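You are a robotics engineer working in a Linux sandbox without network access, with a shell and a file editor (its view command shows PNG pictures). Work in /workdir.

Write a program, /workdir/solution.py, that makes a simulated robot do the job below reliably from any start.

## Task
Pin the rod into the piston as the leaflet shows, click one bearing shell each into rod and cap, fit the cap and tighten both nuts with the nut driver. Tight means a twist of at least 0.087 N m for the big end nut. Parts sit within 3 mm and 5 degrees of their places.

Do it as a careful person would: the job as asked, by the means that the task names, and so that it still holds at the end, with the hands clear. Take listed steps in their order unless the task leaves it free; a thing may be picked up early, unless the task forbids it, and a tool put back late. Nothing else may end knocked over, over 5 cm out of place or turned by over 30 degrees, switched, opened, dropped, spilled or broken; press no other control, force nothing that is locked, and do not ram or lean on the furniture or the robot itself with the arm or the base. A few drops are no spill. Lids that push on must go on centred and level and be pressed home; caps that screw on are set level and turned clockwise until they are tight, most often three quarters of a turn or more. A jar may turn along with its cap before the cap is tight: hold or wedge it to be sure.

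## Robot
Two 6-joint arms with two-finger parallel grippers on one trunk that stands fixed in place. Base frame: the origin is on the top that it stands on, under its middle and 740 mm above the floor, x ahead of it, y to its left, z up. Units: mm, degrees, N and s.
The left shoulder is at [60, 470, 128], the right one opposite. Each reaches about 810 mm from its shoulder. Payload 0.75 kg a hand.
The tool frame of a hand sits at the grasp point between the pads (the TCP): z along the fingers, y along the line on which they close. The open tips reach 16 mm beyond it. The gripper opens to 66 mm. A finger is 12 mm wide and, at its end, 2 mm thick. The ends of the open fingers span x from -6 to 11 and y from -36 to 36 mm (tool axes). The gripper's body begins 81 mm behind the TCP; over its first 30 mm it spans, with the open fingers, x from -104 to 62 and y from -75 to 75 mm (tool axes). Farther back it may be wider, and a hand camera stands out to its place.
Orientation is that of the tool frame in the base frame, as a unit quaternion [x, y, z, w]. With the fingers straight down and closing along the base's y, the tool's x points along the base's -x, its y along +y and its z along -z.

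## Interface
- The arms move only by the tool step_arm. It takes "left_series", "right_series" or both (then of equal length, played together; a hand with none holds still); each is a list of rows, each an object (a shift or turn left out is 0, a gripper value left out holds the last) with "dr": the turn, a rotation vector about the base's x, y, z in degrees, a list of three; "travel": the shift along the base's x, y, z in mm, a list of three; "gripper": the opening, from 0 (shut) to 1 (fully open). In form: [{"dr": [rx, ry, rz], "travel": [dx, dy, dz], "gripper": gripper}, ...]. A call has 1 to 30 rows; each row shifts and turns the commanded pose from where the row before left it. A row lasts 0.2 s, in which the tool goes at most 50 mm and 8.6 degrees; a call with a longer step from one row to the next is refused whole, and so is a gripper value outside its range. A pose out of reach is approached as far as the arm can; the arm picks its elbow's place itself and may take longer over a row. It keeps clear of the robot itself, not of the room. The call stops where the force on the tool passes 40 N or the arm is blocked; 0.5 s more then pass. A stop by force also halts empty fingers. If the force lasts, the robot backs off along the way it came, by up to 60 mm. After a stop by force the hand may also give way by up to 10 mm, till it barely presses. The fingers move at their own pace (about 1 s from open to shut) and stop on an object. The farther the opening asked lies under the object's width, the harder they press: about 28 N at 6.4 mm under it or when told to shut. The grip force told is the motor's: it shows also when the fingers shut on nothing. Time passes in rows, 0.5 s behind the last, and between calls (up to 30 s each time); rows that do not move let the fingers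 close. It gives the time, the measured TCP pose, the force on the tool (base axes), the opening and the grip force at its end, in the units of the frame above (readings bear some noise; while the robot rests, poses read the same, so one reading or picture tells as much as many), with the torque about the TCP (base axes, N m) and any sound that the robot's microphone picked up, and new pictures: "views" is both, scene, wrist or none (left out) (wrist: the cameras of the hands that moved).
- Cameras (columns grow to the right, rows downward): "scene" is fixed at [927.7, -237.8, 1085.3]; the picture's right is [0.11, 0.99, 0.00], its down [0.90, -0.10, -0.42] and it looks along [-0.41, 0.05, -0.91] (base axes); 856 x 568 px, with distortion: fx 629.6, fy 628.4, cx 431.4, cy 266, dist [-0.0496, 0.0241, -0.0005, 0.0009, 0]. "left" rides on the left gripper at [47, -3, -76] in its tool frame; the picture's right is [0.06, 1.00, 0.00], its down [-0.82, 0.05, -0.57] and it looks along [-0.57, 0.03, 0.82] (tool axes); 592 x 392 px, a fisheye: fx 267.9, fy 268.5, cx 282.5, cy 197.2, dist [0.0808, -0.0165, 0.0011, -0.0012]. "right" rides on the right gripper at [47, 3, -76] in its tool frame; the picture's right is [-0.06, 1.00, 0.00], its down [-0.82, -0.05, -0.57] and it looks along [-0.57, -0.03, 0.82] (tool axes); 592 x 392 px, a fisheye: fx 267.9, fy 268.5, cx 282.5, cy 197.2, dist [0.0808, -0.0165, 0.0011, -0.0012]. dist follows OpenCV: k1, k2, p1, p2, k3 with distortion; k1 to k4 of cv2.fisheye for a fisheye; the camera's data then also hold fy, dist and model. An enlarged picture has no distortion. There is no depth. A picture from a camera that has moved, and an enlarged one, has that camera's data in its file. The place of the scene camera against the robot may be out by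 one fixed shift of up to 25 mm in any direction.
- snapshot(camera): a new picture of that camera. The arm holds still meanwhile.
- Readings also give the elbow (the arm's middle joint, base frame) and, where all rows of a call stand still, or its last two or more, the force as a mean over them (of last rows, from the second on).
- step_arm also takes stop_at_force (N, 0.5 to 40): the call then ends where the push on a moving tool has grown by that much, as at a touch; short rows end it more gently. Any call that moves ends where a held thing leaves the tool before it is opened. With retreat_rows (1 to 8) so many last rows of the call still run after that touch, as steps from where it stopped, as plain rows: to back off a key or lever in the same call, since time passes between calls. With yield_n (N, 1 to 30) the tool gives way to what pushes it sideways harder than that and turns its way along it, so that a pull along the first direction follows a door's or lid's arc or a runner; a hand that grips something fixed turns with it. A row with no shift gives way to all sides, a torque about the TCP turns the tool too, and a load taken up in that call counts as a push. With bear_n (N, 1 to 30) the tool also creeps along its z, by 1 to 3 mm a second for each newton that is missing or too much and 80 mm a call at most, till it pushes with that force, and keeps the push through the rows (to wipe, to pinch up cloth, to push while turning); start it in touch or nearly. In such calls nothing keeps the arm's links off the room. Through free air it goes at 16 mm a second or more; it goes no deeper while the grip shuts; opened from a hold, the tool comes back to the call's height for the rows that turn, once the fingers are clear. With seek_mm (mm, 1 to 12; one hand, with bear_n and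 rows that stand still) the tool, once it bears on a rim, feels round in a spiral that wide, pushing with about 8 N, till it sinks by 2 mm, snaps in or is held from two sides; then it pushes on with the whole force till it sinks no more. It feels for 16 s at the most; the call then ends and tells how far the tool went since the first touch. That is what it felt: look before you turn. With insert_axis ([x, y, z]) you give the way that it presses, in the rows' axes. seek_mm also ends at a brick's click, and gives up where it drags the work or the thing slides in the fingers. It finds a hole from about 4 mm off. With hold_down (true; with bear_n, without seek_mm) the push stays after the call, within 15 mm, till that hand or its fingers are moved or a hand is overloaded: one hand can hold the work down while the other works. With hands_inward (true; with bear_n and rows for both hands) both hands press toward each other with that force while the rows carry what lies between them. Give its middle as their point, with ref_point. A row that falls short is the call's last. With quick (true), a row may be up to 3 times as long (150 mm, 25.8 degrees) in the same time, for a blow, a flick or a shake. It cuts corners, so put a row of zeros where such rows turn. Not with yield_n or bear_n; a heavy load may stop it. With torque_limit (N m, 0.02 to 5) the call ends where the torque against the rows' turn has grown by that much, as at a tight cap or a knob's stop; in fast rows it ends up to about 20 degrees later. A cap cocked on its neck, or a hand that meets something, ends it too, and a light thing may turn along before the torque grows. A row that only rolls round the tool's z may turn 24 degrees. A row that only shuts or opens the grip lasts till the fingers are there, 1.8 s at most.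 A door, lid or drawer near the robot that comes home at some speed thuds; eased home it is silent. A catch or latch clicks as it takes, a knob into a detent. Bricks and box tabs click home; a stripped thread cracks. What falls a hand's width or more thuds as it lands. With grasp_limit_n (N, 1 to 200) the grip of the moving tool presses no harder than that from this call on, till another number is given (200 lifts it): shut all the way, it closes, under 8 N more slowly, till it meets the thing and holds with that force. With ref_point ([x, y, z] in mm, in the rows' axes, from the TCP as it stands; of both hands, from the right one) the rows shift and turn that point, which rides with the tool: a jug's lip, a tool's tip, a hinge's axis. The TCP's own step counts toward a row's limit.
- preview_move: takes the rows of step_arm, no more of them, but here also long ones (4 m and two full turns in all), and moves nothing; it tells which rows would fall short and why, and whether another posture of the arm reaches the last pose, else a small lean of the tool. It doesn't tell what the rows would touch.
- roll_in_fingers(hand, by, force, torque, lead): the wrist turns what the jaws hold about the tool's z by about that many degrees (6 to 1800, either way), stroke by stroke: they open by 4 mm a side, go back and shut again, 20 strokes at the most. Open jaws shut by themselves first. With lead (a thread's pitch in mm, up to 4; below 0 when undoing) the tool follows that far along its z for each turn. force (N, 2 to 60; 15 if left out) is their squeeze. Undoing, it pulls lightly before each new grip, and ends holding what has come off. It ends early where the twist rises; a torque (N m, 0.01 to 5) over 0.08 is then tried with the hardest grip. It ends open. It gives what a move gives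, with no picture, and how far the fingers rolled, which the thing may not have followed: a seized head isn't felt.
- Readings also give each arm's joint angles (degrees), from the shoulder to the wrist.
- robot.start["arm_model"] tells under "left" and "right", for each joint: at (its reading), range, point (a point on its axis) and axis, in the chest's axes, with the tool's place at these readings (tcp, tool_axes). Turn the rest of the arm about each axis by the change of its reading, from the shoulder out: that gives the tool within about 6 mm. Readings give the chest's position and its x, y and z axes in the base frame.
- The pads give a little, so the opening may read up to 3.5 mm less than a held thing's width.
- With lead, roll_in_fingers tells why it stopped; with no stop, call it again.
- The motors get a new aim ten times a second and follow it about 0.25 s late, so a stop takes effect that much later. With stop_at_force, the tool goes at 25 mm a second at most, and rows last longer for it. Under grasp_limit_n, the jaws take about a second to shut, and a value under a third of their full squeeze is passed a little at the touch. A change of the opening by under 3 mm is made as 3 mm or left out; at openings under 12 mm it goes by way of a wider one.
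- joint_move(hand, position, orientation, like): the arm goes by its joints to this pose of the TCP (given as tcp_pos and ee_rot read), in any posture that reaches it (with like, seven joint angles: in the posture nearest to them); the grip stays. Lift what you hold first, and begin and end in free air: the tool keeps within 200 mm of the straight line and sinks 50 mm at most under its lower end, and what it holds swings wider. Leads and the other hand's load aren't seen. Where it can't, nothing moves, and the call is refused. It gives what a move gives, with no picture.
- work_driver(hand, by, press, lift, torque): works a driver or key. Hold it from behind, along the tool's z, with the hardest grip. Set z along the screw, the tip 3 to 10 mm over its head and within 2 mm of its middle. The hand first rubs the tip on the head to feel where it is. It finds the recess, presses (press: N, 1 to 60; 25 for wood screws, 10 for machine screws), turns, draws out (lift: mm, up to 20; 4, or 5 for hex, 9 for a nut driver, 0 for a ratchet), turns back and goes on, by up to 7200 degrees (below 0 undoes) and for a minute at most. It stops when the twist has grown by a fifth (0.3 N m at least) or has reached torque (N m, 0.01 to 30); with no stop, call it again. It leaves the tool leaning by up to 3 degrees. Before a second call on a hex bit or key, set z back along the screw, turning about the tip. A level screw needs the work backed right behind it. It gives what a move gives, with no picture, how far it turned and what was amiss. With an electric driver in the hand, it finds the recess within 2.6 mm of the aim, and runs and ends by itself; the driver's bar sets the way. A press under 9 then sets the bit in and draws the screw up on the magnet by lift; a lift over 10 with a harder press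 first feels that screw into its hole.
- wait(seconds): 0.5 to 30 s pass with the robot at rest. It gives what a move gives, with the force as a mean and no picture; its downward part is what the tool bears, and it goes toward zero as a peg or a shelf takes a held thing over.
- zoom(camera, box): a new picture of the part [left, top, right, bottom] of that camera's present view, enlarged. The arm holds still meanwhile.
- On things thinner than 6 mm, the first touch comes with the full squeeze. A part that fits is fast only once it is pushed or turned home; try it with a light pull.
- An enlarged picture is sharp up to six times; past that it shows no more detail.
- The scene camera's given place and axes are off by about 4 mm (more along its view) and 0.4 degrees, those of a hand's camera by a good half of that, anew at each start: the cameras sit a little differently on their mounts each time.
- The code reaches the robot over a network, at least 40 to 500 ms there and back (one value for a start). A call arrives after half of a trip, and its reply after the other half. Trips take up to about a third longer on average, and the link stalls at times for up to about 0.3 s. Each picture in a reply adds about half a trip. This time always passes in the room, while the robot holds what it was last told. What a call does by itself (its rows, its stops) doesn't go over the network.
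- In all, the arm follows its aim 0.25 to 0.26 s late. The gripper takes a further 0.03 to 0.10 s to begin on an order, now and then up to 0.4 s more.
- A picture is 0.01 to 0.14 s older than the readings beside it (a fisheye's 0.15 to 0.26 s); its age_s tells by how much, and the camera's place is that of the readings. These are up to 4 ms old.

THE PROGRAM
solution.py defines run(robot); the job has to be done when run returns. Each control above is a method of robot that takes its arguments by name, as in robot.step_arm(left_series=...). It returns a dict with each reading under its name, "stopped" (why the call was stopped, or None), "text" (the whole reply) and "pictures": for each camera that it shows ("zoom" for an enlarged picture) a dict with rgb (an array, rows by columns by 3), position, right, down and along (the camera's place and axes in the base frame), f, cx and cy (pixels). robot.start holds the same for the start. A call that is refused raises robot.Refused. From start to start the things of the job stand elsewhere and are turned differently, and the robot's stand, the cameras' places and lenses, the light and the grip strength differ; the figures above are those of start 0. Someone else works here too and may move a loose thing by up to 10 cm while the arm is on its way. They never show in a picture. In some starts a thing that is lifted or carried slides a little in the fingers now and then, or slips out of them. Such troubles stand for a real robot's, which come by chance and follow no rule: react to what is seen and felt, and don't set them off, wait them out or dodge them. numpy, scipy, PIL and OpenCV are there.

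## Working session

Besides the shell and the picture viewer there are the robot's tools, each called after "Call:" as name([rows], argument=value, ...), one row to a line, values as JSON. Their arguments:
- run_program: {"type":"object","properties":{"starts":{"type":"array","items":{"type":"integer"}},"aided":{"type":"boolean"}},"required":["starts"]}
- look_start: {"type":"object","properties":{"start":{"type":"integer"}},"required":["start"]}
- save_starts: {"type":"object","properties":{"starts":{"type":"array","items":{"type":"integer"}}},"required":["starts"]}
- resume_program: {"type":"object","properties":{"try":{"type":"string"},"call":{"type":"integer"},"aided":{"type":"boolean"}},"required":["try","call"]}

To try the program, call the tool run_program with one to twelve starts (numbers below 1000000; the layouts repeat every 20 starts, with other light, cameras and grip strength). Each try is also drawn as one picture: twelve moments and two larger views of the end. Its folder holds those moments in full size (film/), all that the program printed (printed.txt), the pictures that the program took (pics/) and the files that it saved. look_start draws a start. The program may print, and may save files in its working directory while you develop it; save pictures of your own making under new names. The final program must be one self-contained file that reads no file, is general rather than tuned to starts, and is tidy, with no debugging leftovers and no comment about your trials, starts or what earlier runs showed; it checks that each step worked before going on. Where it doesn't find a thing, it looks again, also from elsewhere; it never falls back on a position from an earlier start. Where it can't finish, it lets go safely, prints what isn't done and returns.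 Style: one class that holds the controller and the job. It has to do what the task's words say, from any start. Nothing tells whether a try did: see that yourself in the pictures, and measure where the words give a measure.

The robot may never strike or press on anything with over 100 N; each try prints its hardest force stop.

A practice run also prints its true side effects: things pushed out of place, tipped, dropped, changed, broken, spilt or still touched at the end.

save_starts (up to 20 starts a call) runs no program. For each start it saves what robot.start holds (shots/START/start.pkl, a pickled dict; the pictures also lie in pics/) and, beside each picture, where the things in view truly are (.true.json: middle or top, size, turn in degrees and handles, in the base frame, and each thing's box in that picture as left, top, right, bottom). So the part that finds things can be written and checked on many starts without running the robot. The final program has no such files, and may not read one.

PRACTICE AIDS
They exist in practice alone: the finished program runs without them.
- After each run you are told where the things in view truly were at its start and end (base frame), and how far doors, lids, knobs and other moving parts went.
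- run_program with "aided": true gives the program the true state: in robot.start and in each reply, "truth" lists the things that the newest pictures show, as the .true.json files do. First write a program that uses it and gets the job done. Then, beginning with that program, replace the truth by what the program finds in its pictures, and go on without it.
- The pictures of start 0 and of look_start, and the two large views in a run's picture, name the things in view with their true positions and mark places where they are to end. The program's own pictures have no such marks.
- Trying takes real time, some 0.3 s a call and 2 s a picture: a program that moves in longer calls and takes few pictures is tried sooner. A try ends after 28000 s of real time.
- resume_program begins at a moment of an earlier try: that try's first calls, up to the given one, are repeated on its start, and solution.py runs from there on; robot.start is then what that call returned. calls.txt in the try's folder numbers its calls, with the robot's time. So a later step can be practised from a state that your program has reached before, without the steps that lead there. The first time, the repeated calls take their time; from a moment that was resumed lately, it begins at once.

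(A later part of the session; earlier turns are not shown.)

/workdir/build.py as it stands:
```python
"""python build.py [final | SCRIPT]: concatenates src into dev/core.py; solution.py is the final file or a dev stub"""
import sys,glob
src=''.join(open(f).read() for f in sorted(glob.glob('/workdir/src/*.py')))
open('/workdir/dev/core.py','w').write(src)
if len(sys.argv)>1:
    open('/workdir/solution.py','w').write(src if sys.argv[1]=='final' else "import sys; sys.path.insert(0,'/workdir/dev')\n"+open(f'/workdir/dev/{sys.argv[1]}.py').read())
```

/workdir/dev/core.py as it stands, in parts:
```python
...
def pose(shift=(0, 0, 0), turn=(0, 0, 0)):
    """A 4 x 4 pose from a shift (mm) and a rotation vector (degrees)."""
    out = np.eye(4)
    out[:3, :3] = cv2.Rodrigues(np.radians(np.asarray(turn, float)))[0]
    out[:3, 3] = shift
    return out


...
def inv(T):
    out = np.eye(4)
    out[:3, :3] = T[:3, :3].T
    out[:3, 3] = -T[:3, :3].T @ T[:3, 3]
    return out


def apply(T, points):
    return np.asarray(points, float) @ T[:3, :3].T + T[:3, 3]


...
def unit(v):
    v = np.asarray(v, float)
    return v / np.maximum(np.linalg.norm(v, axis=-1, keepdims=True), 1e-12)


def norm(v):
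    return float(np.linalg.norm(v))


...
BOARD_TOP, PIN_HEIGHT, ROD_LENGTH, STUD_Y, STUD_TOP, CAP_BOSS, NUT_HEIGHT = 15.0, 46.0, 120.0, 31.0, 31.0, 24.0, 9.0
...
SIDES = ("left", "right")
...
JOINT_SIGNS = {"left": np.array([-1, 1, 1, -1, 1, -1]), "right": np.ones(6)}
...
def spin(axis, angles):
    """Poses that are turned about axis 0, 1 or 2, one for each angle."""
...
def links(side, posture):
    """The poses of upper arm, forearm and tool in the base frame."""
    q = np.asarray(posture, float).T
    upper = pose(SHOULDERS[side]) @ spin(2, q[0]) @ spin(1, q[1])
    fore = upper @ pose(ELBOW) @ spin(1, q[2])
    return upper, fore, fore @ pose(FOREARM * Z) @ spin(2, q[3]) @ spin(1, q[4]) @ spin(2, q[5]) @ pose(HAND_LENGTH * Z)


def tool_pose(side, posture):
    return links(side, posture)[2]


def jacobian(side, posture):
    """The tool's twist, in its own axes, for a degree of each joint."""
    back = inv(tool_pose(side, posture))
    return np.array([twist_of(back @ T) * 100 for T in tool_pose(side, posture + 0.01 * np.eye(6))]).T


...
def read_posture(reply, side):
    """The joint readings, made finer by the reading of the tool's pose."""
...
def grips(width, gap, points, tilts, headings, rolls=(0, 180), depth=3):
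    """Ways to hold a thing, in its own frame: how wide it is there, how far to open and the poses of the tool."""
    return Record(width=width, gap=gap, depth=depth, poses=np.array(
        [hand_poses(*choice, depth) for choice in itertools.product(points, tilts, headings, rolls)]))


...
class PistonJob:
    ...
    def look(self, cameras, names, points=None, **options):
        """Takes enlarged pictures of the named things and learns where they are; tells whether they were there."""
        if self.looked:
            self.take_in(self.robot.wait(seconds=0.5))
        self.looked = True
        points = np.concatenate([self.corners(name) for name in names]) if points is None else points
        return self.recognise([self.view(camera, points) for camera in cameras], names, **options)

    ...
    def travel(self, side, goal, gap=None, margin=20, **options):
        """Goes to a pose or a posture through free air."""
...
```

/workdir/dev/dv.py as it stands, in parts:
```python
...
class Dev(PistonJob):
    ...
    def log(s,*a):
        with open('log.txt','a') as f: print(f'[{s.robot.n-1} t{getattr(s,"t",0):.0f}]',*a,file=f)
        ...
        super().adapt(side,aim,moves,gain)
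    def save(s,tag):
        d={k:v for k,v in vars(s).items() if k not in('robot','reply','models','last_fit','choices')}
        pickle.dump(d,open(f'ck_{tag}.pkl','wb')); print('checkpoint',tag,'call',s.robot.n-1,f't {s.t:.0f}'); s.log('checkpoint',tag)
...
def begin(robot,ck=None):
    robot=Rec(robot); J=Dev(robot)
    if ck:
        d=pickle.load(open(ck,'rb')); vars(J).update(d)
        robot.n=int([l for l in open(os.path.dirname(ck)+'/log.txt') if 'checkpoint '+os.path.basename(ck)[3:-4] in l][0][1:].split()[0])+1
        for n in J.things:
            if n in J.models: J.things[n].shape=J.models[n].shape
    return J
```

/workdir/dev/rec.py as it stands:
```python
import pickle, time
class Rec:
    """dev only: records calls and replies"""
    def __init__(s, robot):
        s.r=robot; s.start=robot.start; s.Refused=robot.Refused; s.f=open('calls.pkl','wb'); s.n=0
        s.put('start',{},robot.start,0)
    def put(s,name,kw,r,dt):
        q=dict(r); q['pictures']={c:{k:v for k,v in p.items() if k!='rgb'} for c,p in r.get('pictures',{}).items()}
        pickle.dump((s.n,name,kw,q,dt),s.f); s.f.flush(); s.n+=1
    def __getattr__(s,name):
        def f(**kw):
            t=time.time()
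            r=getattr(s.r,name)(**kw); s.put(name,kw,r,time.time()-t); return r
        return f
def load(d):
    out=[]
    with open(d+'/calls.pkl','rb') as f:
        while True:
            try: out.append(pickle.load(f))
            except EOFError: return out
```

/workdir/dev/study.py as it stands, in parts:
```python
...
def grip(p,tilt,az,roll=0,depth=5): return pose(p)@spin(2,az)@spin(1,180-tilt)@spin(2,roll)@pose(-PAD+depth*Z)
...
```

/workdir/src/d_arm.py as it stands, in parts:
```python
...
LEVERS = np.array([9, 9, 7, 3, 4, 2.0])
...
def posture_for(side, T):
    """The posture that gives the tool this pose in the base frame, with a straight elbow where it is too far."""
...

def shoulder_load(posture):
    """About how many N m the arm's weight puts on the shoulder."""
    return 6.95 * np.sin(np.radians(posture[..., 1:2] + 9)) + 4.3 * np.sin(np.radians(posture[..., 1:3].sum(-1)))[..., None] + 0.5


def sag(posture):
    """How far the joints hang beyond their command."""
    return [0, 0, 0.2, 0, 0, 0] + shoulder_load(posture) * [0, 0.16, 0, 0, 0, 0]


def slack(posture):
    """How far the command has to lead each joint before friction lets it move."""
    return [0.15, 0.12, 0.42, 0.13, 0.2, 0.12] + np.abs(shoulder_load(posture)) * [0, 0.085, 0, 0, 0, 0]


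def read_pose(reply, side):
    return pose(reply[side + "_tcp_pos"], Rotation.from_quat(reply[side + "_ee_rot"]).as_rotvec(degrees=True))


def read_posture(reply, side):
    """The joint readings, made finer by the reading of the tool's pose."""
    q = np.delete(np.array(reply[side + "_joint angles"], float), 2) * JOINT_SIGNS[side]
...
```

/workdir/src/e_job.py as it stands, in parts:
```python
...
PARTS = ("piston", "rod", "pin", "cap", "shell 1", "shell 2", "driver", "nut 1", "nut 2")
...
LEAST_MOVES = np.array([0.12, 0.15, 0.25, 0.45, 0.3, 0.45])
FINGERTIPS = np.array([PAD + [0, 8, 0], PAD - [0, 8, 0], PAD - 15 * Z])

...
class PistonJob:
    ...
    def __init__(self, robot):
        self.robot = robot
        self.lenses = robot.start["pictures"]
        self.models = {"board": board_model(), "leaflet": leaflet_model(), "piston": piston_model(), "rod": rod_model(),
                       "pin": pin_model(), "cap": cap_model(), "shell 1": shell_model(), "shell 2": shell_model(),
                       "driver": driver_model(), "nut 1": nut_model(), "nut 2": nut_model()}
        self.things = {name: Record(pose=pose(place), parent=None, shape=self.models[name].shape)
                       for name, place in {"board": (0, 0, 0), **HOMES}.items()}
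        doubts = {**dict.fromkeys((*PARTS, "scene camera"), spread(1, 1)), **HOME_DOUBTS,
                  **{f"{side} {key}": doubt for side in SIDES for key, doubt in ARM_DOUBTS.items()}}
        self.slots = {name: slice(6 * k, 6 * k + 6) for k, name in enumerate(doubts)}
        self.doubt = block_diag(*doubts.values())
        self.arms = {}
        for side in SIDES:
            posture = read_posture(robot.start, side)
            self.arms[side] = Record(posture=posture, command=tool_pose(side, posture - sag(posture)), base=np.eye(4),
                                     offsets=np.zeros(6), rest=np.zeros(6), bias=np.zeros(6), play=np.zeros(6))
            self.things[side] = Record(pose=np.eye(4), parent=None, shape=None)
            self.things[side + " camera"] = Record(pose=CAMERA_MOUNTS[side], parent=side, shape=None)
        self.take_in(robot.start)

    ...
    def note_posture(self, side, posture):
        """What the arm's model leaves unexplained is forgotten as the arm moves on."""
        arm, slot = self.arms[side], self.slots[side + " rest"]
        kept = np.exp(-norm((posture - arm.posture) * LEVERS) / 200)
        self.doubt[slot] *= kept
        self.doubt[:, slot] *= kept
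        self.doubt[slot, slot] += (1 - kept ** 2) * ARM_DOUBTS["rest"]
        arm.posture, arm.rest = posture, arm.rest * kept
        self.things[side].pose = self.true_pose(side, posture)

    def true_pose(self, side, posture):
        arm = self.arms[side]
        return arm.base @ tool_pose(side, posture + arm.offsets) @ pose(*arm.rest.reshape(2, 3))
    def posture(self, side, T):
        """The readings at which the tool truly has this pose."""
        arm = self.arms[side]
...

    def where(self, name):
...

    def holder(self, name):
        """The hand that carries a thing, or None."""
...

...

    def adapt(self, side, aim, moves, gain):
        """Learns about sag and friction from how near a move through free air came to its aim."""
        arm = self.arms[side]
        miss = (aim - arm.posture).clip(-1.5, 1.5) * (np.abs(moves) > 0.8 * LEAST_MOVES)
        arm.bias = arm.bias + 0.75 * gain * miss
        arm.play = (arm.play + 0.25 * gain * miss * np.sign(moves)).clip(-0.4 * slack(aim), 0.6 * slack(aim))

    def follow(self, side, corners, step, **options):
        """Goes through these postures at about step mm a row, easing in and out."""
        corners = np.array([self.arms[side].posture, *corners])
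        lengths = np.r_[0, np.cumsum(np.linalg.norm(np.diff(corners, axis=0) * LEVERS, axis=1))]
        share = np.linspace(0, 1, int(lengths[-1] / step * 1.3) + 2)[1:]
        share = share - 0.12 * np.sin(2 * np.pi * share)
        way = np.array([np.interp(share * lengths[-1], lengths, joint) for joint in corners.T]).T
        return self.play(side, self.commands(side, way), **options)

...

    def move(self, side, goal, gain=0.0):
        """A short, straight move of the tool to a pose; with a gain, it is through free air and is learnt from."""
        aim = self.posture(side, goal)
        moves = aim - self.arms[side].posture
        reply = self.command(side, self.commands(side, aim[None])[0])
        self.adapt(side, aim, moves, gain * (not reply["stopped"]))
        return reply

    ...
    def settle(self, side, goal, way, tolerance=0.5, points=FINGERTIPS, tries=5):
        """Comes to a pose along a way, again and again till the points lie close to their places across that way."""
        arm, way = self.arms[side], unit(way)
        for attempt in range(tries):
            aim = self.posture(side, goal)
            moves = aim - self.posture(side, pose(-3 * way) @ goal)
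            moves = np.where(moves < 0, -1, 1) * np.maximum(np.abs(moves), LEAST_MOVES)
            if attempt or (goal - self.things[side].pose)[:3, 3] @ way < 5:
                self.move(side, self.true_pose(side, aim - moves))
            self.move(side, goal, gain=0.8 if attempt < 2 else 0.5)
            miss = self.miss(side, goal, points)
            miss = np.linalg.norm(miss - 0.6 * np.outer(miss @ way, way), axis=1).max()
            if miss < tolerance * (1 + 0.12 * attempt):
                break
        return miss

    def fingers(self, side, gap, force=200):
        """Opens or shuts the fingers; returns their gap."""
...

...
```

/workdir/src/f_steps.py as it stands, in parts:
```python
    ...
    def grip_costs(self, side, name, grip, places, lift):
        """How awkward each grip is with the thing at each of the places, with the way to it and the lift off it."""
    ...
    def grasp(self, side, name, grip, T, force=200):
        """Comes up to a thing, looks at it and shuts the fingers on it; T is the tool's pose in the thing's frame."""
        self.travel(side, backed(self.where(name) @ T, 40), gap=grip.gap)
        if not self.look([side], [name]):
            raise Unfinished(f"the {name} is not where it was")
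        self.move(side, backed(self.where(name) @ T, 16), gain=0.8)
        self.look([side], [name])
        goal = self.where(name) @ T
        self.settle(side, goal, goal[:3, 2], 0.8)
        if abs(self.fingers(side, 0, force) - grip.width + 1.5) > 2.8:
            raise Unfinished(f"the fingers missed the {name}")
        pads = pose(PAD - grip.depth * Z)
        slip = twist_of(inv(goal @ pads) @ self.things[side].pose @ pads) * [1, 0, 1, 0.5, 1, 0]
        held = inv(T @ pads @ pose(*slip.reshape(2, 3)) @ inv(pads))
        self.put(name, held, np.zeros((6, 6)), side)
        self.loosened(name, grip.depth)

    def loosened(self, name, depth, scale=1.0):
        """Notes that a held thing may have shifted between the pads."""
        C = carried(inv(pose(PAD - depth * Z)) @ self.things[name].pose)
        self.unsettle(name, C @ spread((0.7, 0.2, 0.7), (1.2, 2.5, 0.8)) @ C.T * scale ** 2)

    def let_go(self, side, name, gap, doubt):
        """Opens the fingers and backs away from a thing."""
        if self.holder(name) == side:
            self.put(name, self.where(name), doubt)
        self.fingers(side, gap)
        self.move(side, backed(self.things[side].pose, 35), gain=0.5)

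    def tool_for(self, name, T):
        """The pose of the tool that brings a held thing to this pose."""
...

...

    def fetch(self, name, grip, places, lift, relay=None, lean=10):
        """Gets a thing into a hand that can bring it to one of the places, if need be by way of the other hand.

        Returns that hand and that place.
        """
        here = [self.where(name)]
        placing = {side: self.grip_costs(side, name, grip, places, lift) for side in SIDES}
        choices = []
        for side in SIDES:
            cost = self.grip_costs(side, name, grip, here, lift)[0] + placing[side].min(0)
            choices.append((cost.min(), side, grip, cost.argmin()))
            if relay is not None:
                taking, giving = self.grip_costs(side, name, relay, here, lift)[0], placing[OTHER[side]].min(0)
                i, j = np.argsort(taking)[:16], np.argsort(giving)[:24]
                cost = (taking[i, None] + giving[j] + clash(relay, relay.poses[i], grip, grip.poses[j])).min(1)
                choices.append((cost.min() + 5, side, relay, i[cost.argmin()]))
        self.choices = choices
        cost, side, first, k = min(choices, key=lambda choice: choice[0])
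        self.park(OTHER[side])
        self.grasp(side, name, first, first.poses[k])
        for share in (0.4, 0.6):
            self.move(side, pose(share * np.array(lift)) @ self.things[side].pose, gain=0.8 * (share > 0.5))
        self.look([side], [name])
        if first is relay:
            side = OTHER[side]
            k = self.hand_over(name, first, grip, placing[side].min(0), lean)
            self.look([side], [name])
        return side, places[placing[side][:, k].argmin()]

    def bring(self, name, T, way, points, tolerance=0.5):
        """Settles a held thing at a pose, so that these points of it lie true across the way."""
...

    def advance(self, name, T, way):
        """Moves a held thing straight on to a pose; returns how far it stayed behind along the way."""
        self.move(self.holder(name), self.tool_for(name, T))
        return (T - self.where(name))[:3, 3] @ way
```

Call:
run_program(starts=[1,7,12])

```text
start 1: the program ran to its end; ended at 303 s after 173 calls; force stops 0; side effects: none; picture: runs/020_start1/film.png
truly, at the start (base frame, mm): forged piston rod middle [485.0, -130.0, 100.0], turned 90.0 degrees; wrist pin middle [615.0, -120.0, 35.0], turned 90.0 degrees; big end cap middle [485.0, 190.0, 34.0], turned 90.0 degrees; bearing shell middle [615.0, -240.0, 35.0], turned 90.0 degrees; bearing shell middle [515.0, -240.0, 35.0], turned 90.0 degrees; big end nut middle [421.0, 72.0, 20.0], turned -57.0 degrees; big end nut middle [457.0, 124.0, 20.0], turned -70.0 degrees; piston leaflet middle [256.0, 148.0, 133.0], turned 87.0 degrees; mailer leaflet middle [234.0, -860.0, 173.0], turned 90.0 degrees; piston parts board middle [535.0, 30.0, 81.0], turned 90.0 degrees; slipper piston middle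 [555.0, 30.0, 41.0], turned 90.0 degrees; stubby nut driver middle [575.0, 310.0, 64.0], turned 90.0 degrees; cylinder head leaflet middle [28.0, -860.0, 173.0], turned 90.0 degrees
truly, at the end (base frame, mm): forged piston rod middle [485.0, -130.0, 100.0], turned 90.0 degrees; wrist pin middle [615.0, -120.0, 35.0], turned 90.0 degrees; big end cap middle [485.0, 190.0, 34.0], turned 90.0 degrees; bearing shell middle [615.0, -240.0, 35.0], turned 90.0 degrees; bearing shell middle [515.0, -240.0, 35.0], turned 90.0 degrees; big end nut middle [421.0, 72.0, 20.0], turned -57.0 degrees; big end nut middle [457.0, 124.0, 20.0], turned -70.0 degrees; piston leaflet middle [256.0, 148.0, 133.0], turned 87.0 degrees; stubby nut driver middle [575.0, 310.0, 64.0], turned 90.0 degrees

start 7: the program ran to its end; ended at 332 s after 169 calls; force stops 0; side effects: none; picture: runs/020_start7/film.png
truly, at the start (base frame, mm): forged piston rod middle [485.0, -130.0, 100.0], turned 90.0 degrees; wrist pin middle [615.0, -120.0, 35.0], turned 90.0 degrees; big end cap middle [485.0, 190.0, 34.0], turned 90.0 degrees; bearing shell middle [615.0, -240.0, 35.0], turned 90.0 degrees; bearing shell middle [515.0, -240.0, 35.0], turned 90.0 degrees; big end nut middle [523.0, -93.0, 20.0], turned 108.0 degrees; big end nut middle [419.0, 111.0, 20.0], turned 164.0 degrees; piston leaflet middle [245.0, 112.0, 133.0], turned 92.0 degrees; mailer leaflet middle [233.0, -860.0, 173.0], turned 90.0 degrees; piston parts board middle [535.0, 30.0, 81.0], turned 90.0 degrees; slipper piston middle [555.0, 30.0, 41.0], turned 90.0 degrees; cylinder head leaflet middle [27.0, -860.0, 173.0], turned 90.0 degrees; stubby nut driver middle [575.0, 310.0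, 64.0], turned 90.0 degrees
truly, at the end (base frame, mm): forged piston rod middle [485.0, -130.0, 100.0], turned 90.0 degrees; wrist pin middle [615.0, -120.0, 35.0], turned 90.0 degrees; big end cap middle [485.0, 190.0, 34.0], turned 90.0 degrees; bearing shell middle [615.0, -240.0, 35.0], turned 90.0 degrees; bearing shell middle [515.0, -240.0, 35.0], turned 90.0 degrees; big end nut middle [523.0, -93.0, 20.0], turned 108.0 degrees; big end nut middle [419.0, 111.0, 20.0], turned 164.0 degrees; piston leaflet middle [245.0, 112.0, 133.0], turned 92.0 degrees; stubby nut driver middle [575.0, 310.0, 64.0], turned 90.0 degrees

start 12: the program ran to its end; ended at 280 s after 169 calls; force stops 0; side effects: none; picture: runs/020_start12/film.png
truly, at the start (base frame, mm): forged piston rod middle [485.0, -130.0, 100.0], turned 90.0 degrees; wrist pin middle [615.0, -120.0, 35.0], turned 90.0 degrees; big end cap middle [485.0, 190.0, 34.0], turned 90.0 degrees; bearing shell middle [615.0, -240.0, 35.0], turned 90.0 degrees; bearing shell middle [515.0, -240.0, 35.0], turned 90.0 degrees; big end nut middle [472.0, 110.0, 20.0], turned -58.0 degrees; big end nut middle [432.0, -44.0, 20.0], turned -137.0 degrees; piston leaflet middle [219.0, 8.0, 133.0], turned 92.0 degrees; piston parts board middle [535.0, 30.0, 81.0], turned 90.0 degrees; slipper piston middle [555.0, 30.0, 41.0], turned 90.0 degrees; stubby nut driver middle [575.0, 310.0, 64.0], turned 90.0 degrees
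truly, at the end (base frame, mm): forged piston rod middle [485.0, -130.0, 100.0], turned 90.0 degrees; wrist pin middle [615.0, -120.0, 35.0], turned 90.0 degrees; big end cap middle [485.0, 190.0, 34.0], turned 90.0 degrees; bearing shell middle [615.0, -240.0, 35.0], turned 90.0 degrees; bearing shell middle [515.0, -240.0, 35.0], turned 90.0 degrees; big end nut middle [472.0, 110.0, 20.0], turned -58.0 degrees; big end nut middle [432.0, -44.0, 20.0], turned -137.0 degrees; stubby nut driver middle [575.0, 310.0, 64.0], turned 90.0 degrees; piston leaflet middle [219.0, 8.0, 133.0], turned 92.0 degrees
```

```bash
cd /workdir/dev && cat > an5.py <<'EOF'
from dv import *
from scipy.optimize import least_squares
D=[]
for r in sorted(glob.glob('/workdir/runs/020_*')):
    d=pickle.load(open(r+'/fr.pkl','rb'))
    for i,(side,n,q0,cmd,q,F) in enumerate(d):
        if i%4: D.append((r[-2:]+side[0],side,q0,cmd,q,np.sign(cmd-d[i-1][3]),F))
tag=np.array([d[0] for d in D]); Q=np.array([d[4] for d in D]); E=Q-np.array([d[3] for d in D]); S=np.array([d[5] for d in D]); MV=Q-np.array([d[2] for d in D])
def energy(q):
    up,fo,to=links('right',q)
    wr=fo@spin(2,q[:,3])@spin(1,q[:,4])
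    return np.stack([up[:,2,0],up[:,2,2],fo[:,2,0],fo[:,2,2],to[:,2,0],to[:,2,1],to[:,2,2],wr[:,2,0]],1)
def reg(q):
    return np.stack([-(energy(q+0.01*e)-energy(q-0.01*e))/np.radians(0.02) for e in np.eye(6)],1)  # n,6,8 gravity torque per unit moment
R=reg(Q)
if __name__=='__main__':
  print('moved share',(MV*S>0.1).mean(0))
  for j in range(6):
    act=np.abs(R[:,j]).max(0)>1e-6
    ok=MV[:,j]*S[:,j]>0.1
    def res(p):
        g=R[:,j][:,act]@p[3:]
        return (E[:,j]-(p[0]+g-S[:,j]*(p[1]+p[2]*np.abs(g))))[ok]
    p=least_squares(res,np.r_[0,0.2,0.3,0.1*np.ones(act.sum())],loss='soft_l1',f_scale=0.1).x
    r=res(p); full=np.zeros(8); full[act]=p[3:]
    print(j,'c,a,b',np.round(p[:3],3),'g',np.round(full,3),'rms',round(r.std(),3))
    print('    per arm mean',[round(r[tag[ok]==t].mean(),2) for t in np.unique(tag)],'band',[round(-(r*S[ok,j])[tag[ok]==t].mean(),2) for t in np.unique(tag)],'sd',[round(r[tag[ok]==t].std(),2) for t in np.unique(tag)])
EOF
python an5.py | sed 's/np.float64//g'
```

```text
moved share [1. 1. 1. 1. 1. 1.]
0 c,a,b [0.   0.08 0.3 ] g [0. 0. 0. 0. 0. 0. 0. 0.] rms 0.087
    per arm mean [(0.0), (-0.01), (0.0), (-0.01), (0.01), (-0.01)] band [(-0.03), (-0.02), (0.0), (0.02), (0.02), (0.02)] sd [(0.1), (0.08), (0.09), (0.09), (0.08), (0.09)]
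1 c,a,b [-0.12  0.18  0.53] g [ 0.19  0.89 -0.05  0.64 -0.03 -0.    0.17 -0.05] rms 0.112
    per arm mean [(-0.01), (0.04), (-0.01), (0.02), (-0.02), (-0.01)] band [(-0.01), (0.01), (0.03), (0.03), (-0.06), (0.01)] sd [(0.09), (0.12), (0.11), (0.08), (0.13), (0.12)]
2 c,a,b [-0.07  0.59 -0.19] g [ 0.    0.   -0.12  0.36  0.03  0.03  0.15 -0.13] rms 0.202
    per arm mean [(-0.01), (-0.04), (0.02), (-0.02), (0.01), (-0.0)] band [(0.03), (-0.1), (0.06), (0.02), (0.01), (-0.08)] sd [(0.22), (0.24), (0.17), (0.16), (0.17), (0.23)]
3 c,a,b [-0.02  0.23  0.13] g [ 0.    0.    0.    0.   -0.03 -0.03  0.42  0.03] rms 0.246
    per arm mean [(-0.01), (0.0), (0.04), (-0.04), (0.02), (0.0)] band [(0.04), (0.05), (-0.04), (0.01), (-0.02), (-0.03)] sd [(0.28), (0.23), (0.24), (0.3), (0.21), (0.19)]
4 c,a,b [0.04 0.26 0.04] g [ 0.    0.    0.    0.   -0.07  0.    0.24  0.05] rms 0.18
    per arm mean [(-0.01), (0.05), (-0.01), (0.01), (-0.02), (-0.03)] band [(-0.0), (0.03), (0.01), (0.0), (-0.01), (0.02)] sd [(0.18), (0.18), (0.18), (0.16), (0.19), (0.18)]
5 c,a,b [0.02 0.18 0.09] g [ 0.    0.    0.    0.   -0.17  0.    0.    0.  ] rms 0.284
    per arm mean [(0.03), (-0.0), (0.01), (-0.03), (0.01), (-0.04)] band [(-0.05), (0.03), (0.02), (-0.03), (0.05), (-0.04)] sd [(0.33), (0.25), (0.26), (0.35), (0.26), (0.24)]
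```

```bash
cd /workdir/dev && cat > an6.py <<'EOF'
from an5 import *
from scipy.optimize import least_squares
for j in range(6):
    act=np.abs(R[:,j]).max(0)>1e-6
    def res(p):
        g=R[:,j][:,act]@p[3:]
        return (E[:,j]-(p[0]+g-S[:,j]*(p[1]+p[2]*np.abs(g))))
    p=least_squares(res,np.r_[0,0.2,0.3,0.1*np.ones(act.sum())],loss='soft_l1',f_scale=0.1).x
    r=res(p).reshape(-1,3); s=S[:,j].reshape(-1,3)
    rep=(r[:,0]-r[:,2]).std()/np.sqrt(2); cen=((r[:,0]+r[:,2])/2+r[:,1])/2; band=-((r[:,0]+r[:,2])/2-r[:,1])/2*s[:,0]
    print(j,'repeat sd %.3f centre sd %.3f (exp %.3f) band sd %.3f'%(rep,cen.std(),rep*0.61,band.std()))
    # periodicity
    rr=res(p); best=[]
    for t in np.unique(tag):
        m=tag==t; per=np.exp(np.linspace(np.log(0.3),np.log(90),3000))
        pw=np.abs(np.exp(2j*np.pi*Q[m,j][None]/per[:,None])@rr[m])**2/m.sum()/rr[m].var(); best.append(pw)
    pw=np.mean(best,0); k=pw.argmax(); print('   period',per[k].round(3),pw[k].round(2), 'corr with move size',np.corrcoef(rr*S[:,j],np.abs(MV[:,j]))[0,1].round(2))
EOF
python an6.py
```

```text
0 repeat sd 0.088 centre sd 0.043 (exp 0.054) band sd 0.058
   period 0.565 3.7 corr with move size 0.68
1 repeat sd 0.092 centre sd 0.071 (exp 0.056) band sd 0.079
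   period 1.624 2.44 corr with move size 0.27
2 repeat sd 0.166 centre sd 0.114 (exp 0.101) band sd 0.148
   period 1.6 2.57 corr with move size 0.6
3 repeat sd 0.268 centre sd 0.152 (exp 0.163) band sd 0.133
   period 2.091 2.82 corr with move size 0.62
4 repeat sd 0.175 centre sd 0.110 (exp 0.107) band sd 0.111
   period 1.729 2.86 corr with move size 0.53
5 repeat sd 0.305 centre sd 0.180 (exp 0.186) band sd 0.150
   period 2.072 2.85 corr with move size 0.66
```

```bash
cd /workdir/dev && cat > an7.py <<'EOF'
from an5 import *
up,fo,to=[T[:,:3,:3] for T in links('right',Q)]
ax=[up[:,:,1],up[:,:,1],fo[:,:,2],unit(np.cross(fo[:,:,2],to[:,:,2])),to[:,:,2]]
H=to@[-0.35,0,1]
def tq(a,r): return np.cross(a,r)[:,2]*-1
F=[[tq(ax[0],up@[0.2,0,1]),tq(ax[0],fo[:,:,2]),tq(ax[0],H)],[tq(ax[1],fo[:,:,2]),tq(ax[1],H)],[tq(ax[2],H)],[tq(ax[3],H)],[tq(ax[4],H)]]
for j in range(1,6):
    A=np.array(F[j-1]).T
    for free in (0,1):
        def res(p):
            g=A@p[3:]
            return E[:,j]-(p[0]*free+g-S[:,j]*(p[1]+p[2]*np.abs(g)))
        p=least_squares(res,np.r_[0,0.2,0.3,0.1*np.ones(A.shape[1])],loss='soft_l1',f_scale=0.2).x
        print(j,np.round(p,3),res(p).std().round(3))
EOF
python an7.py
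```

```text
1 [0.   0.24 0.53 0.88 0.59 0.13] 0.112
1 [0.01 0.25 0.53 0.88 0.58 0.13] 0.112
2 [0.   0.41 0.16 0.42 0.07] 0.205
2 [ 0.44  0.41  4.45 -0.02  0.05] 0.201
3 [0.   0.21 0.2  0.39] 0.251
3 [-0.03  0.21  0.21  0.38] 0.251
4 [ 0.    0.26 -0.02  0.24] 0.18
4 [ 0.01  0.27 -0.04  0.23] 0.18
5 [0.   0.18 0.12 0.48] 0.284
5 [0.02 0.18 0.07 0.46] 0.284
```

```bash
cd /workdir && python - <<'EOF'
s=open('src/d_arm.py').read()
i=s.index("def shoulder_load"); j=s.index("def read_pose")
s=s[:i]+'''def sag(posture):
    """How far the joints hang beyond their command under the arm's weight."""
    upper, fore, tool = (T[..., :3, :3] for T in links("right", posture))
    hand, across = tool @ [-0.35, 0, 1], upper[..., 1]
    axes = Z, across, across, fore[..., 2], unit(np.cross(fore[..., 2], tool[..., 2])), tool[..., 2]
    loads = (hand, upper @ [0.18, 0, 0.88] + 0.59 * fore[..., 2] + 0.13 * hand, 0.42 * fore[..., 2] + 0.08 * hand,
             0.39 * hand, 0.24 * hand, 0.48 * hand)
    return np.stack([np.cross(load, axis)[..., 2] for axis, load in zip(axes, loads)], -1)


def slack(posture):
    """How far the command has to lead each joint before friction lets it move."""
    return [0.13, 0.24, 0.43, 0.2, 0.24, 0.16] + np.abs(sag(posture)) * [0, 0.53, 0.25, 0.2, 0.1, 0.1]


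'''+s[j:]
open('src/d_arm.py','w').write(s)
s=open('src/e_job.py').read()
s=s.replace('''FINGERTIPS =''','''JOINT_NOISE = np.array([0.09, 0.1, 0.17, 0.27, 0.18, 0.3])
FRICTION_DOUBT = np.array([np.diag([a * a, b * b]) for a, b in zip((0.02, 0.1, 0.12, 0.1, 0.08, 0.08),
                                                                   (0.04, 0.08, 0.1, 0.06, 0.05, 0.05))])
FINGERTIPS =''')
s=s.replace("offsets=np.zeros(6), rest=np.zeros(6), bias=np.zeros(6), play=np.zeros(6))","offsets=np.zeros(6), rest=np.zeros(6), bias=np.zeros(6), play=np.zeros(6),\n                                     friction_doubt=FRICTION_DOUBT)")
s=s.replace('''        arm.posture, arm.rest = posture, arm.rest * kept
''','''        arm.posture, arm.rest = posture, arm.rest * kept
        kept = kept ** 0.25
        arm.bias, arm.play = arm.bias * kept, arm.play * kept
        arm.friction_doubt = kept ** 2 * arm.friction_doubt + (1 - kept ** 2) * FRICTION_DOUBT
''')
i=s.index("    def adapt"); j=s.index("    def follow")
s=s[:i]+'''    def adapt(self, side, aim, moves):
        """Learns about sag and friction from how near a move through free air came to its aim."""
        arm, miss = self.arms[side], (aim - self.arms[side].posture).clip(-1.5, 1.5)
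        noise = JOINT_NOISE * min(0.35 + norm(moves * LEVERS) / 45, 1.3)
        noise = np.where(np.abs(moves) > 0.7 * LEAST_MOVES, noise, 9)
        rows = np.c_[np.ones(6), np.sign(moves)]
        shares = np.einsum("jab,jb->ja", arm.friction_doubt, rows)
        gain = shares / ((shares * rows).sum(1) + noise ** 2)[:, None]
        arm.bias, arm.play = arm.bias + gain[:, 0] * miss, arm.play + gain[:, 1] * miss
        arm.friction_doubt = arm.friction_doubt - gain[:, :, None] * shares[:, None] + 0.04 * FRICTION_DOUBT

'''+s[j:]
s=s.replace('''    def move(self, side, goal, gain=0.0):
        """A short, straight move of the tool to a pose; with a gain, it is through free air and is learnt from."""''','''    def move(self, side, goal, free=True):
        """A short, straight move of the tool to a pose; one through free air is learnt from."""''')
s=s.replace("        self.adapt(side, aim, moves, gain * (not reply[\"stopped\"]))\n","        if free and not reply[\"stopped\"]:\n            self.adapt(side, aim, moves)\n")
s=s.replace("self.move(side, goal, gain=0.8 if attempt < 2 else 0.5)","self.move(side, goal)")
open('src/e_job.py','w').write(s)
s=open('src/f_steps.py').read()
s=s.replace(", gain=0.8)",")").replace(", gain=0.5)",")").replace("gain=0.8 * (share > 0.5))","free=share > 0.5)")
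s=s.replace("self.move(self.holder(name), self.tool_for(name, T))","self.move(self.holder(name), self.tool_for(name, T), free=False)")
s=s.replace('''        self.loosened(name, grip.depth)

''','''        self.loosened(name, grip.depth)
        self.reweigh(side, name)

    def reweigh(self, side, name):
        """Notes that the arm will sag differently now that it has taken or left a thing."""
        arm = self.arms[side]
        arm.friction_doubt = arm.friction_doubt + FRICTION_DOUBT * [[12 if name == "rod" else 1, 0], [0, 0.5]]

''',1)
s=s.replace("        self.fingers(side, gap)\n","        self.fingers(side, gap)\n        self.reweigh(side, name)\n")
open('src/f_steps.py','w').write(s)
s=open('dev/dv.py').read()
i=s.index("    def adapt"); j=s.index("    def save")
s=s[:i]+'''    def move(s,side,goal,free=True):
        a=s.arms[side]; aim=s.posture(side,goal); moves=aim-a.posture
        r=super().move(side,goal,free)
        with open('moves.pkl','ab') as f: pickle.dump(dict(n=s.robot.n-1,side=side,aim=aim,moves=moves,free=free,cmd=posture_for(side,a.command),q=a.posture,bias=a.bias,play=a.play,held=[n for n in PARTS if n in s.things and s.holder(n)==side]),f)
        return r
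'''+s[j:]
s=s.replace("        for n in J.things:\n","        for a in J.arms.values():\n            if not hasattr(a,'friction_doubt'): a.friction_doubt=FRICTION_DOUBT*4; a.bias=a.bias*0; a.play=a.play*0\n        for n in J.things:\n")
open('dev/dv.py','w').write(s)
EOF
grep -n "gain" src/e_job.py src/f_steps.py | grep -v "gain\[" ; python build.py; cd dev; python -c "
from dv import *
q=np.array([ -61.23,   42.77 ,  75.35 ,  94.78 ,  55.62, -121.63]);print(sag(q),slack(q), sag(np.array([q,q])).shape)"
```

```text
src/e_job.py:132:        gain = np.linalg.solve(prior, rows @ self.doubt).T
src/e_job.py:133:        self.doubt = self.doubt - gain @ (prior - result.covariance) @ gain.T
src/e_job.py:135:        step = {name: (gain @ result.twists)[slot] for name, slot in self.slots.items()}
src/e_job.py:275:        gain = shares / ((shares * rows).sum(1) + noise ** 2)[:, None]
src/e_job.py:321:        """Comes to a pose along a way, again and again till the points lie close to their places across that way."""
[ 0.    1.32  0.41 -0.31 -0.11 -0.02] [0.13 0.94 0.53 0.26 0.25 0.16] (2, 6)
```

```bash
cd /workdir/dev && cat > an8.py <<'EOF'
from dv import *
rows=[]
for r in sorted(glob.glob('/workdir/runs/020_*')):
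    for n,name,kw,rep,dt in load(r):
        if name!='joint_move': continue
        side=kw['hand']; q=read_posture(rep,side); T=tool_pose(side,q)
        cmd=np.delete(np.array(kw['like']),2)*JOINT_SIGNS[side]
        Jt=jacobian(side,q); R=T[:3,:3]
        tau=(R@Jt[:3]).T@np.array(rep[side+'_ft_force'])/1000*57.296+(R@Jt[3:]).T@np.array(rep[side+'_moment'])
        rows.append((r[-2:]+side[0],q,cmd,tau,rep[side+'_ft_force'],rep[side+'_moment']))
tag=np.array([r[0] for r in rows]); Q,C,TAU=[np.array([r[k] for r in rows]) for k in (1,2,3)]
E=Q-C; G=sag(Q)
for j in range(6):
    A=np.c_[E[:,j],G[:,j],np.ones(len(E))]; p=np.linalg.lstsq(A,TAU[:,j],rcond=None)[0]
    print(j,p,'tau sd',TAU[:,j].std().round(2),'res',(TAU[:,j]-A@p).std().round(2))
for r in rows[:12]: print(r[1]-r[2]-sag(r[1]),r[3],r[4],r[5])
EOF
python an8.py
```

```text
0 [-0.19  0.   -0.01] tau sd 0.91 res 0.91
1 [ 1.3  -1.08  0.18] tau sd 1.43 res 1.01
2 [ 3.34 -1.88 -0.56] tau sd 1.95 res 0.95
3 [ 0.25 -0.09  0.  ] tau sd 0.38 res 0.36
4 [ 0.01  0.27 -0.17] tau sd 1.41 res 1.41
5 [ 0.01  0.   -0.  ] tau sd 0.05 res 0.05
[-0.01 -0.92  0.31 -0.87 -0.21  0.68] [ 1.46 -1.25  1.45 -0.23  1.05  0.03] [-7.2, 9.6, -1.0] [-0.01, -0.02, -0.2]
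[-0.02  0.88 -0.48  0.48  0.23 -0.75] [-1.15  2.85 -0.49  0.11 -0.98  0.04] [7.8, -10.0, -1.1] [0.06, -0.03, 0.17]
[ 0.05 -1.13  0.92  0.11 -0.42 -0.07] [ 1.3  -1.15  1.47 -0.36  0.95 -0.07] [-7.2, 9.3, -1.1] [-0.08, 0.09, -0.21]
[ 0.01  0.85 -0.41  0.09  0.09 -0.12] [-0.84  2.19 -1.11  0.29 -0.94  0.1 ] [8.7, -10.2, 0.0] [0.12, -0.06, 0.17]
[ 0.1   0.75 -0.69 -0.17 -0.11 -0.05] [ 1.14  0.57 -2.17 -0.68 -1.78 -0.03] [8.7, -2.6, 1.5] [-0.09, -0.1, 0.17]
[-0.02 -0.5   0.54  0.32  0.39  0.4 ] [-1.    0.12  2.45  0.87  1.56  0.06] [-7.6, 2.2, -2.8] [0.11, 0.08, -0.19]
[ 0.2   0.86 -0.86 -0.05  0.25 -0.31] [ 1.44  0.65 -2.01 -0.56 -1.76 -0.06] [8.6, -1.6, 1.3] [-0.09, -0.05, 0.15]
[-0.05 -0.68  0.57  0.25  0.22  0.21] [-1.36  0.3   2.43  0.83  1.57  0.12] [-7.1, 1.1, -3.1] [0.11, 0.06, -0.26]
[-0.14 -0.79  0.76 -0.1  -0.46 -0.19] [ 0.98  0.17  2.16 -0.85  1.29 -0.01] [-4.1, 6.2, -4.1] [-0.17, 0.06, -0.14]
[ 0.13  0.67 -0.55  0.27  0.28  0.05] [-1.33  0.69 -2.15  0.6  -1.82  0.  ] [5.3, -8.3, 2.8] [0.14, -0.05, 0.12]
[-0.05 -0.75  0.51 -0.4  -0.32 -0.08] [ 1.17 -0.14  2.04 -0.72  1.4  -0.04] [-4.2, 6.8, -3.5] [-0.19, 0.04, -0.12]
[ 0.22  0.72 -0.63  0.19  0.26  0.35] [-1.    0.43 -2.22  0.75 -1.67  0.04] [5.6, -7.5, 3.4] [0.17, 0.01, 0.12]
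```

```bash
cd /workdir && python - <<'EOF'
s=open('src/f_steps.py').read()
s=s.replace('''    def fetch(self, name, grip, places, lift, relay=None, lean=10):
        """Gets a thing into a hand that can bring it to one of the places, if need be by way of the other hand.

        Returns that hand and that place.
        """
        here = [self.where(name)]
        placing = {side: self.grip_costs(side, name, grip, places, lift) for side in SIDES}
''','''    def fetch(self, name, grip, lift, places, before, relay=None, lean=10):
        """Gets a thing into a hand that can bring it to one of the places, if need be by way of the other hand.

        It is lifted by lift, and comes to its place from the shift before. Returns the hand and the place's number.
        """
        here = [self.where(name)]
        placing = {side: self.grip_costs(side, name, grip, places, before) for side in SIDES}
''')
s=s.replace("return side, places[placing[side][:, k].argmin()]","self.choices += [placing[side][:, k].min()]\n        return side, placing[side][:, k].argmin()")
open('src/f_steps.py','w').write(s)
EOF
cat > dev/x4.py <<'EOF'
from dv import *
def run(robot):
    J=begin(robot,'/workdir/runs/019_start0/ck_rod.pkl')
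    grip=grips(18,26,[(-23.5,0,0)],range(35,66,5),(0,),depth=4)
    grip.poses=(spin(0,np.arange(-30,31,15))[:,None]@grip.poses).reshape(-1,4,4)
    rolls=spin(0,np.arange(-60,61,10))
    seat=lambda: J.where('piston')@pose(PIN_HEIGHT*Z)
    side,k=J.fetch('pin',grip,25*Z,seat()@pose(-15*X)@rolls,-50*X)
    J.log([(round(c[0],1),c[1],c[3]) for c in J.choices[:-1]],J.choices[-1],k)
    at=lambda x: seat()@pose(x*X)@rolls[k]
    def rep(t):
        d=inv(seat())@J.where('pin'); J.log(t,'front',apply(d,28*X),'back',apply(d,-28*X),'F',J.arms[side].force)
    J.travel(side,J.tool_for('pin',at(-72))); rep('72')
    J.look([side,'scene'],['pin','piston']); rep('look')
    pts=np.array([28*X,0*X])
    J.bring('pin',at(-61),X,pts,0.6); rep('61')
    J.look([side,'scene'],['pin','piston']); rep('look')
    J.bring('pin',at(-59),X,pts,0.5); rep('59')
    J.save('mouth')
    for x in (-53,-46,-39,-33,-26,-20,-15):
        short=J.advance('pin',at(x),X); rep(x)
        if short>5: break
    J.look([side,'scene'],['pin','piston']); rep('look')
    J.save('in')
EOF
python build.py x4
```

```text
(no output)
```

Call:
resume_program(try="019_start0", call=70)

```text
start 0: the program crashed; ended at 128 s after 2 calls; force stops 1, the hardest at 40 N; side effects: none; picture: runs/021_start0/film.png
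truly, at the start (base frame, mm): forged piston rod middle [485.0, -130.0, 100.0], turned 90.0 degrees; wrist pin middle [615.0, -120.0, 35.0], turned 90.0 degrees; big end cap middle [485.0, 190.0, 34.0], turned 90.0 degrees; bearing shell middle [615.0, -240.0, 35.0], turned 90.0 degrees; bearing shell middle [515.0, -240.0, 35.0], turned 90.0 degrees; big end nut middle [395.0, 108.0, 20.0], turned 117.0 degrees; big end nut middle [457.0, 264.0, 20.0], turned -54.0 degrees; mailer leaflet middle [233.0, -860.0, 173.0], turned 90.0 degrees; piston leaflet middle [243.0, -34.0, 133.0], turned 90.0 degrees; stubby nut driver middle [575.0, 310.0, 64.0], turned 90.0 degrees; piston parts board middle [535.0, 30.0, 81.0], turned 90.0 degrees; slipper piston middle [555.0, 30.0, 41.0], turned 90.0 degrees; cylinder head leaflet middle [27.0, -860.0, 173.0], turned 90.0 degrees
truly, at the end (base frame, mm): forged piston rod middle [556.0, 32.0, 113.0], turned 90.0 degrees; wrist pin middle [615.0, -119.0, 35.0], turned 90.0 degrees; big end cap middle [485.0, 191.0, 34.0], turned 90.0 degrees; bearing shell middle [615.0, -239.0, 35.0], turned 90.0 degrees; bearing shell middle [515.0, -239.0, 35.0], turned 90.0 degrees; big end nut middle [395.0, 109.0, 20.0], turned 117.0 degrees; big end nut middle [457.0, 265.0, 20.0], turned -54.0 degrees; slipper piston middle [555.0, 31.0, 41.0], turned 90.0 degrees; piston parts board middle [535.0, 31.0, 81.0], turned 90.0 degrees; piston leaflet middle [243.0, -34.0, 133.0], turned 90.0 degrees; stubby nut driver middle [575.0, 311.0, 64.0], turned 90.0 degrees
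Traceback (most recent call last):
  File "solution.py", line 9, in run
    side,k=J.fetch('pin',grip,25*Z,seat()@pose(-15*X)@rolls,-50*X)
           ~~~~~~~^^^^^^^^^^^^^^^^^^^^^^^^^^^^^^^^^^^^^^^^^^^^^^^^
  File "/workdir/dev/core.py", line 1336, in fetch
    self.grasp(side, name, first, first.poses[k])
    ~~~~~~~~~~^^^^^^^^^^^^^^^^^^^^^^^^^^^^^^^^^^^
  File "/workdir/dev/core.py", line 1253, in grasp
    self.travel(side, backed(self.where(name) @ T, 40), gap=grip.gap)
    ~~~~~~~~~~~^^^^^^^^^^^^^^^^^^^^^^^^^^^^^^^^^^^^^^^^^^^^^^^^^^^^^^
  File "/workdir/dev/core.py", line 1206, in travel
    raise Unfinished(f"the {side} arm met something on its way")
core.Unfinished: the right arm met something on its way
```

```bash
cd /workdir && cat runs/021_start0/log.txt; tail -3 runs/021_start0/calls.txt | cut -c1-300; ls runs/021_start0/film; cd dev; python - <<'EOF'
from dv import *
for n,name,kw,r,dt in load('/workdir/runs/021_start0'):
    print(n,name,{k:len(v) if isinstance(v,list) else v for k,v in kw.items()},r['t'],r.get('stopped'),r['right_tcp_pos'],r['right_ft_force'],r['right_joint angles'],r['left_tcp_pos'])
EOF
```

```text
[72 t128] STOP stopped in row 30 (right hand): the force on the tool passed its limit at 40 N (the readings are from after the stop); the commanded pose is now the measured one
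70 114.0 s zoom
71 120.4 s step_arm
72 127.6 s step_arm
00_89s.png
01_94s.png
02_94s.png
03_100s.png
04_106s.png
05_106s.png
06_111s.png
07_111s.png
08_120s.png
09_128s.png
10_128s.png
11_128s.png
0 start {} 114.0 None [302.6, -354.8, 336.9] [2.6, 1.3, 0.7] [25.0, -20.1, 0.0, 90.0, 0.5, 100.2, 0.2] [501.6, 8.1, 125.0]
71 step_arm {'left_series': 23} 120.4 None [302.5, -355.0, 337.0] [1.3, 0.8, 0.4] [25.0, -20.2, 0.0, 90.0, 0.4, 100.2, 0.2] [304.3, 355.3, 335.3]
72 step_arm {'right_series': 30} 127.6 stopped in row 30 (right hand): the force on the tool passed its limit at 40 N (the readings are from after the stop); the commanded pose is now the measured one [559.3, -145.1, 119.4] [0.4, -0.8, 0.6] [37.3, 23.4, 0.0, 100.2, -110.2, 13.5, -18.8] [303.7, 355.5, 335.4]
```

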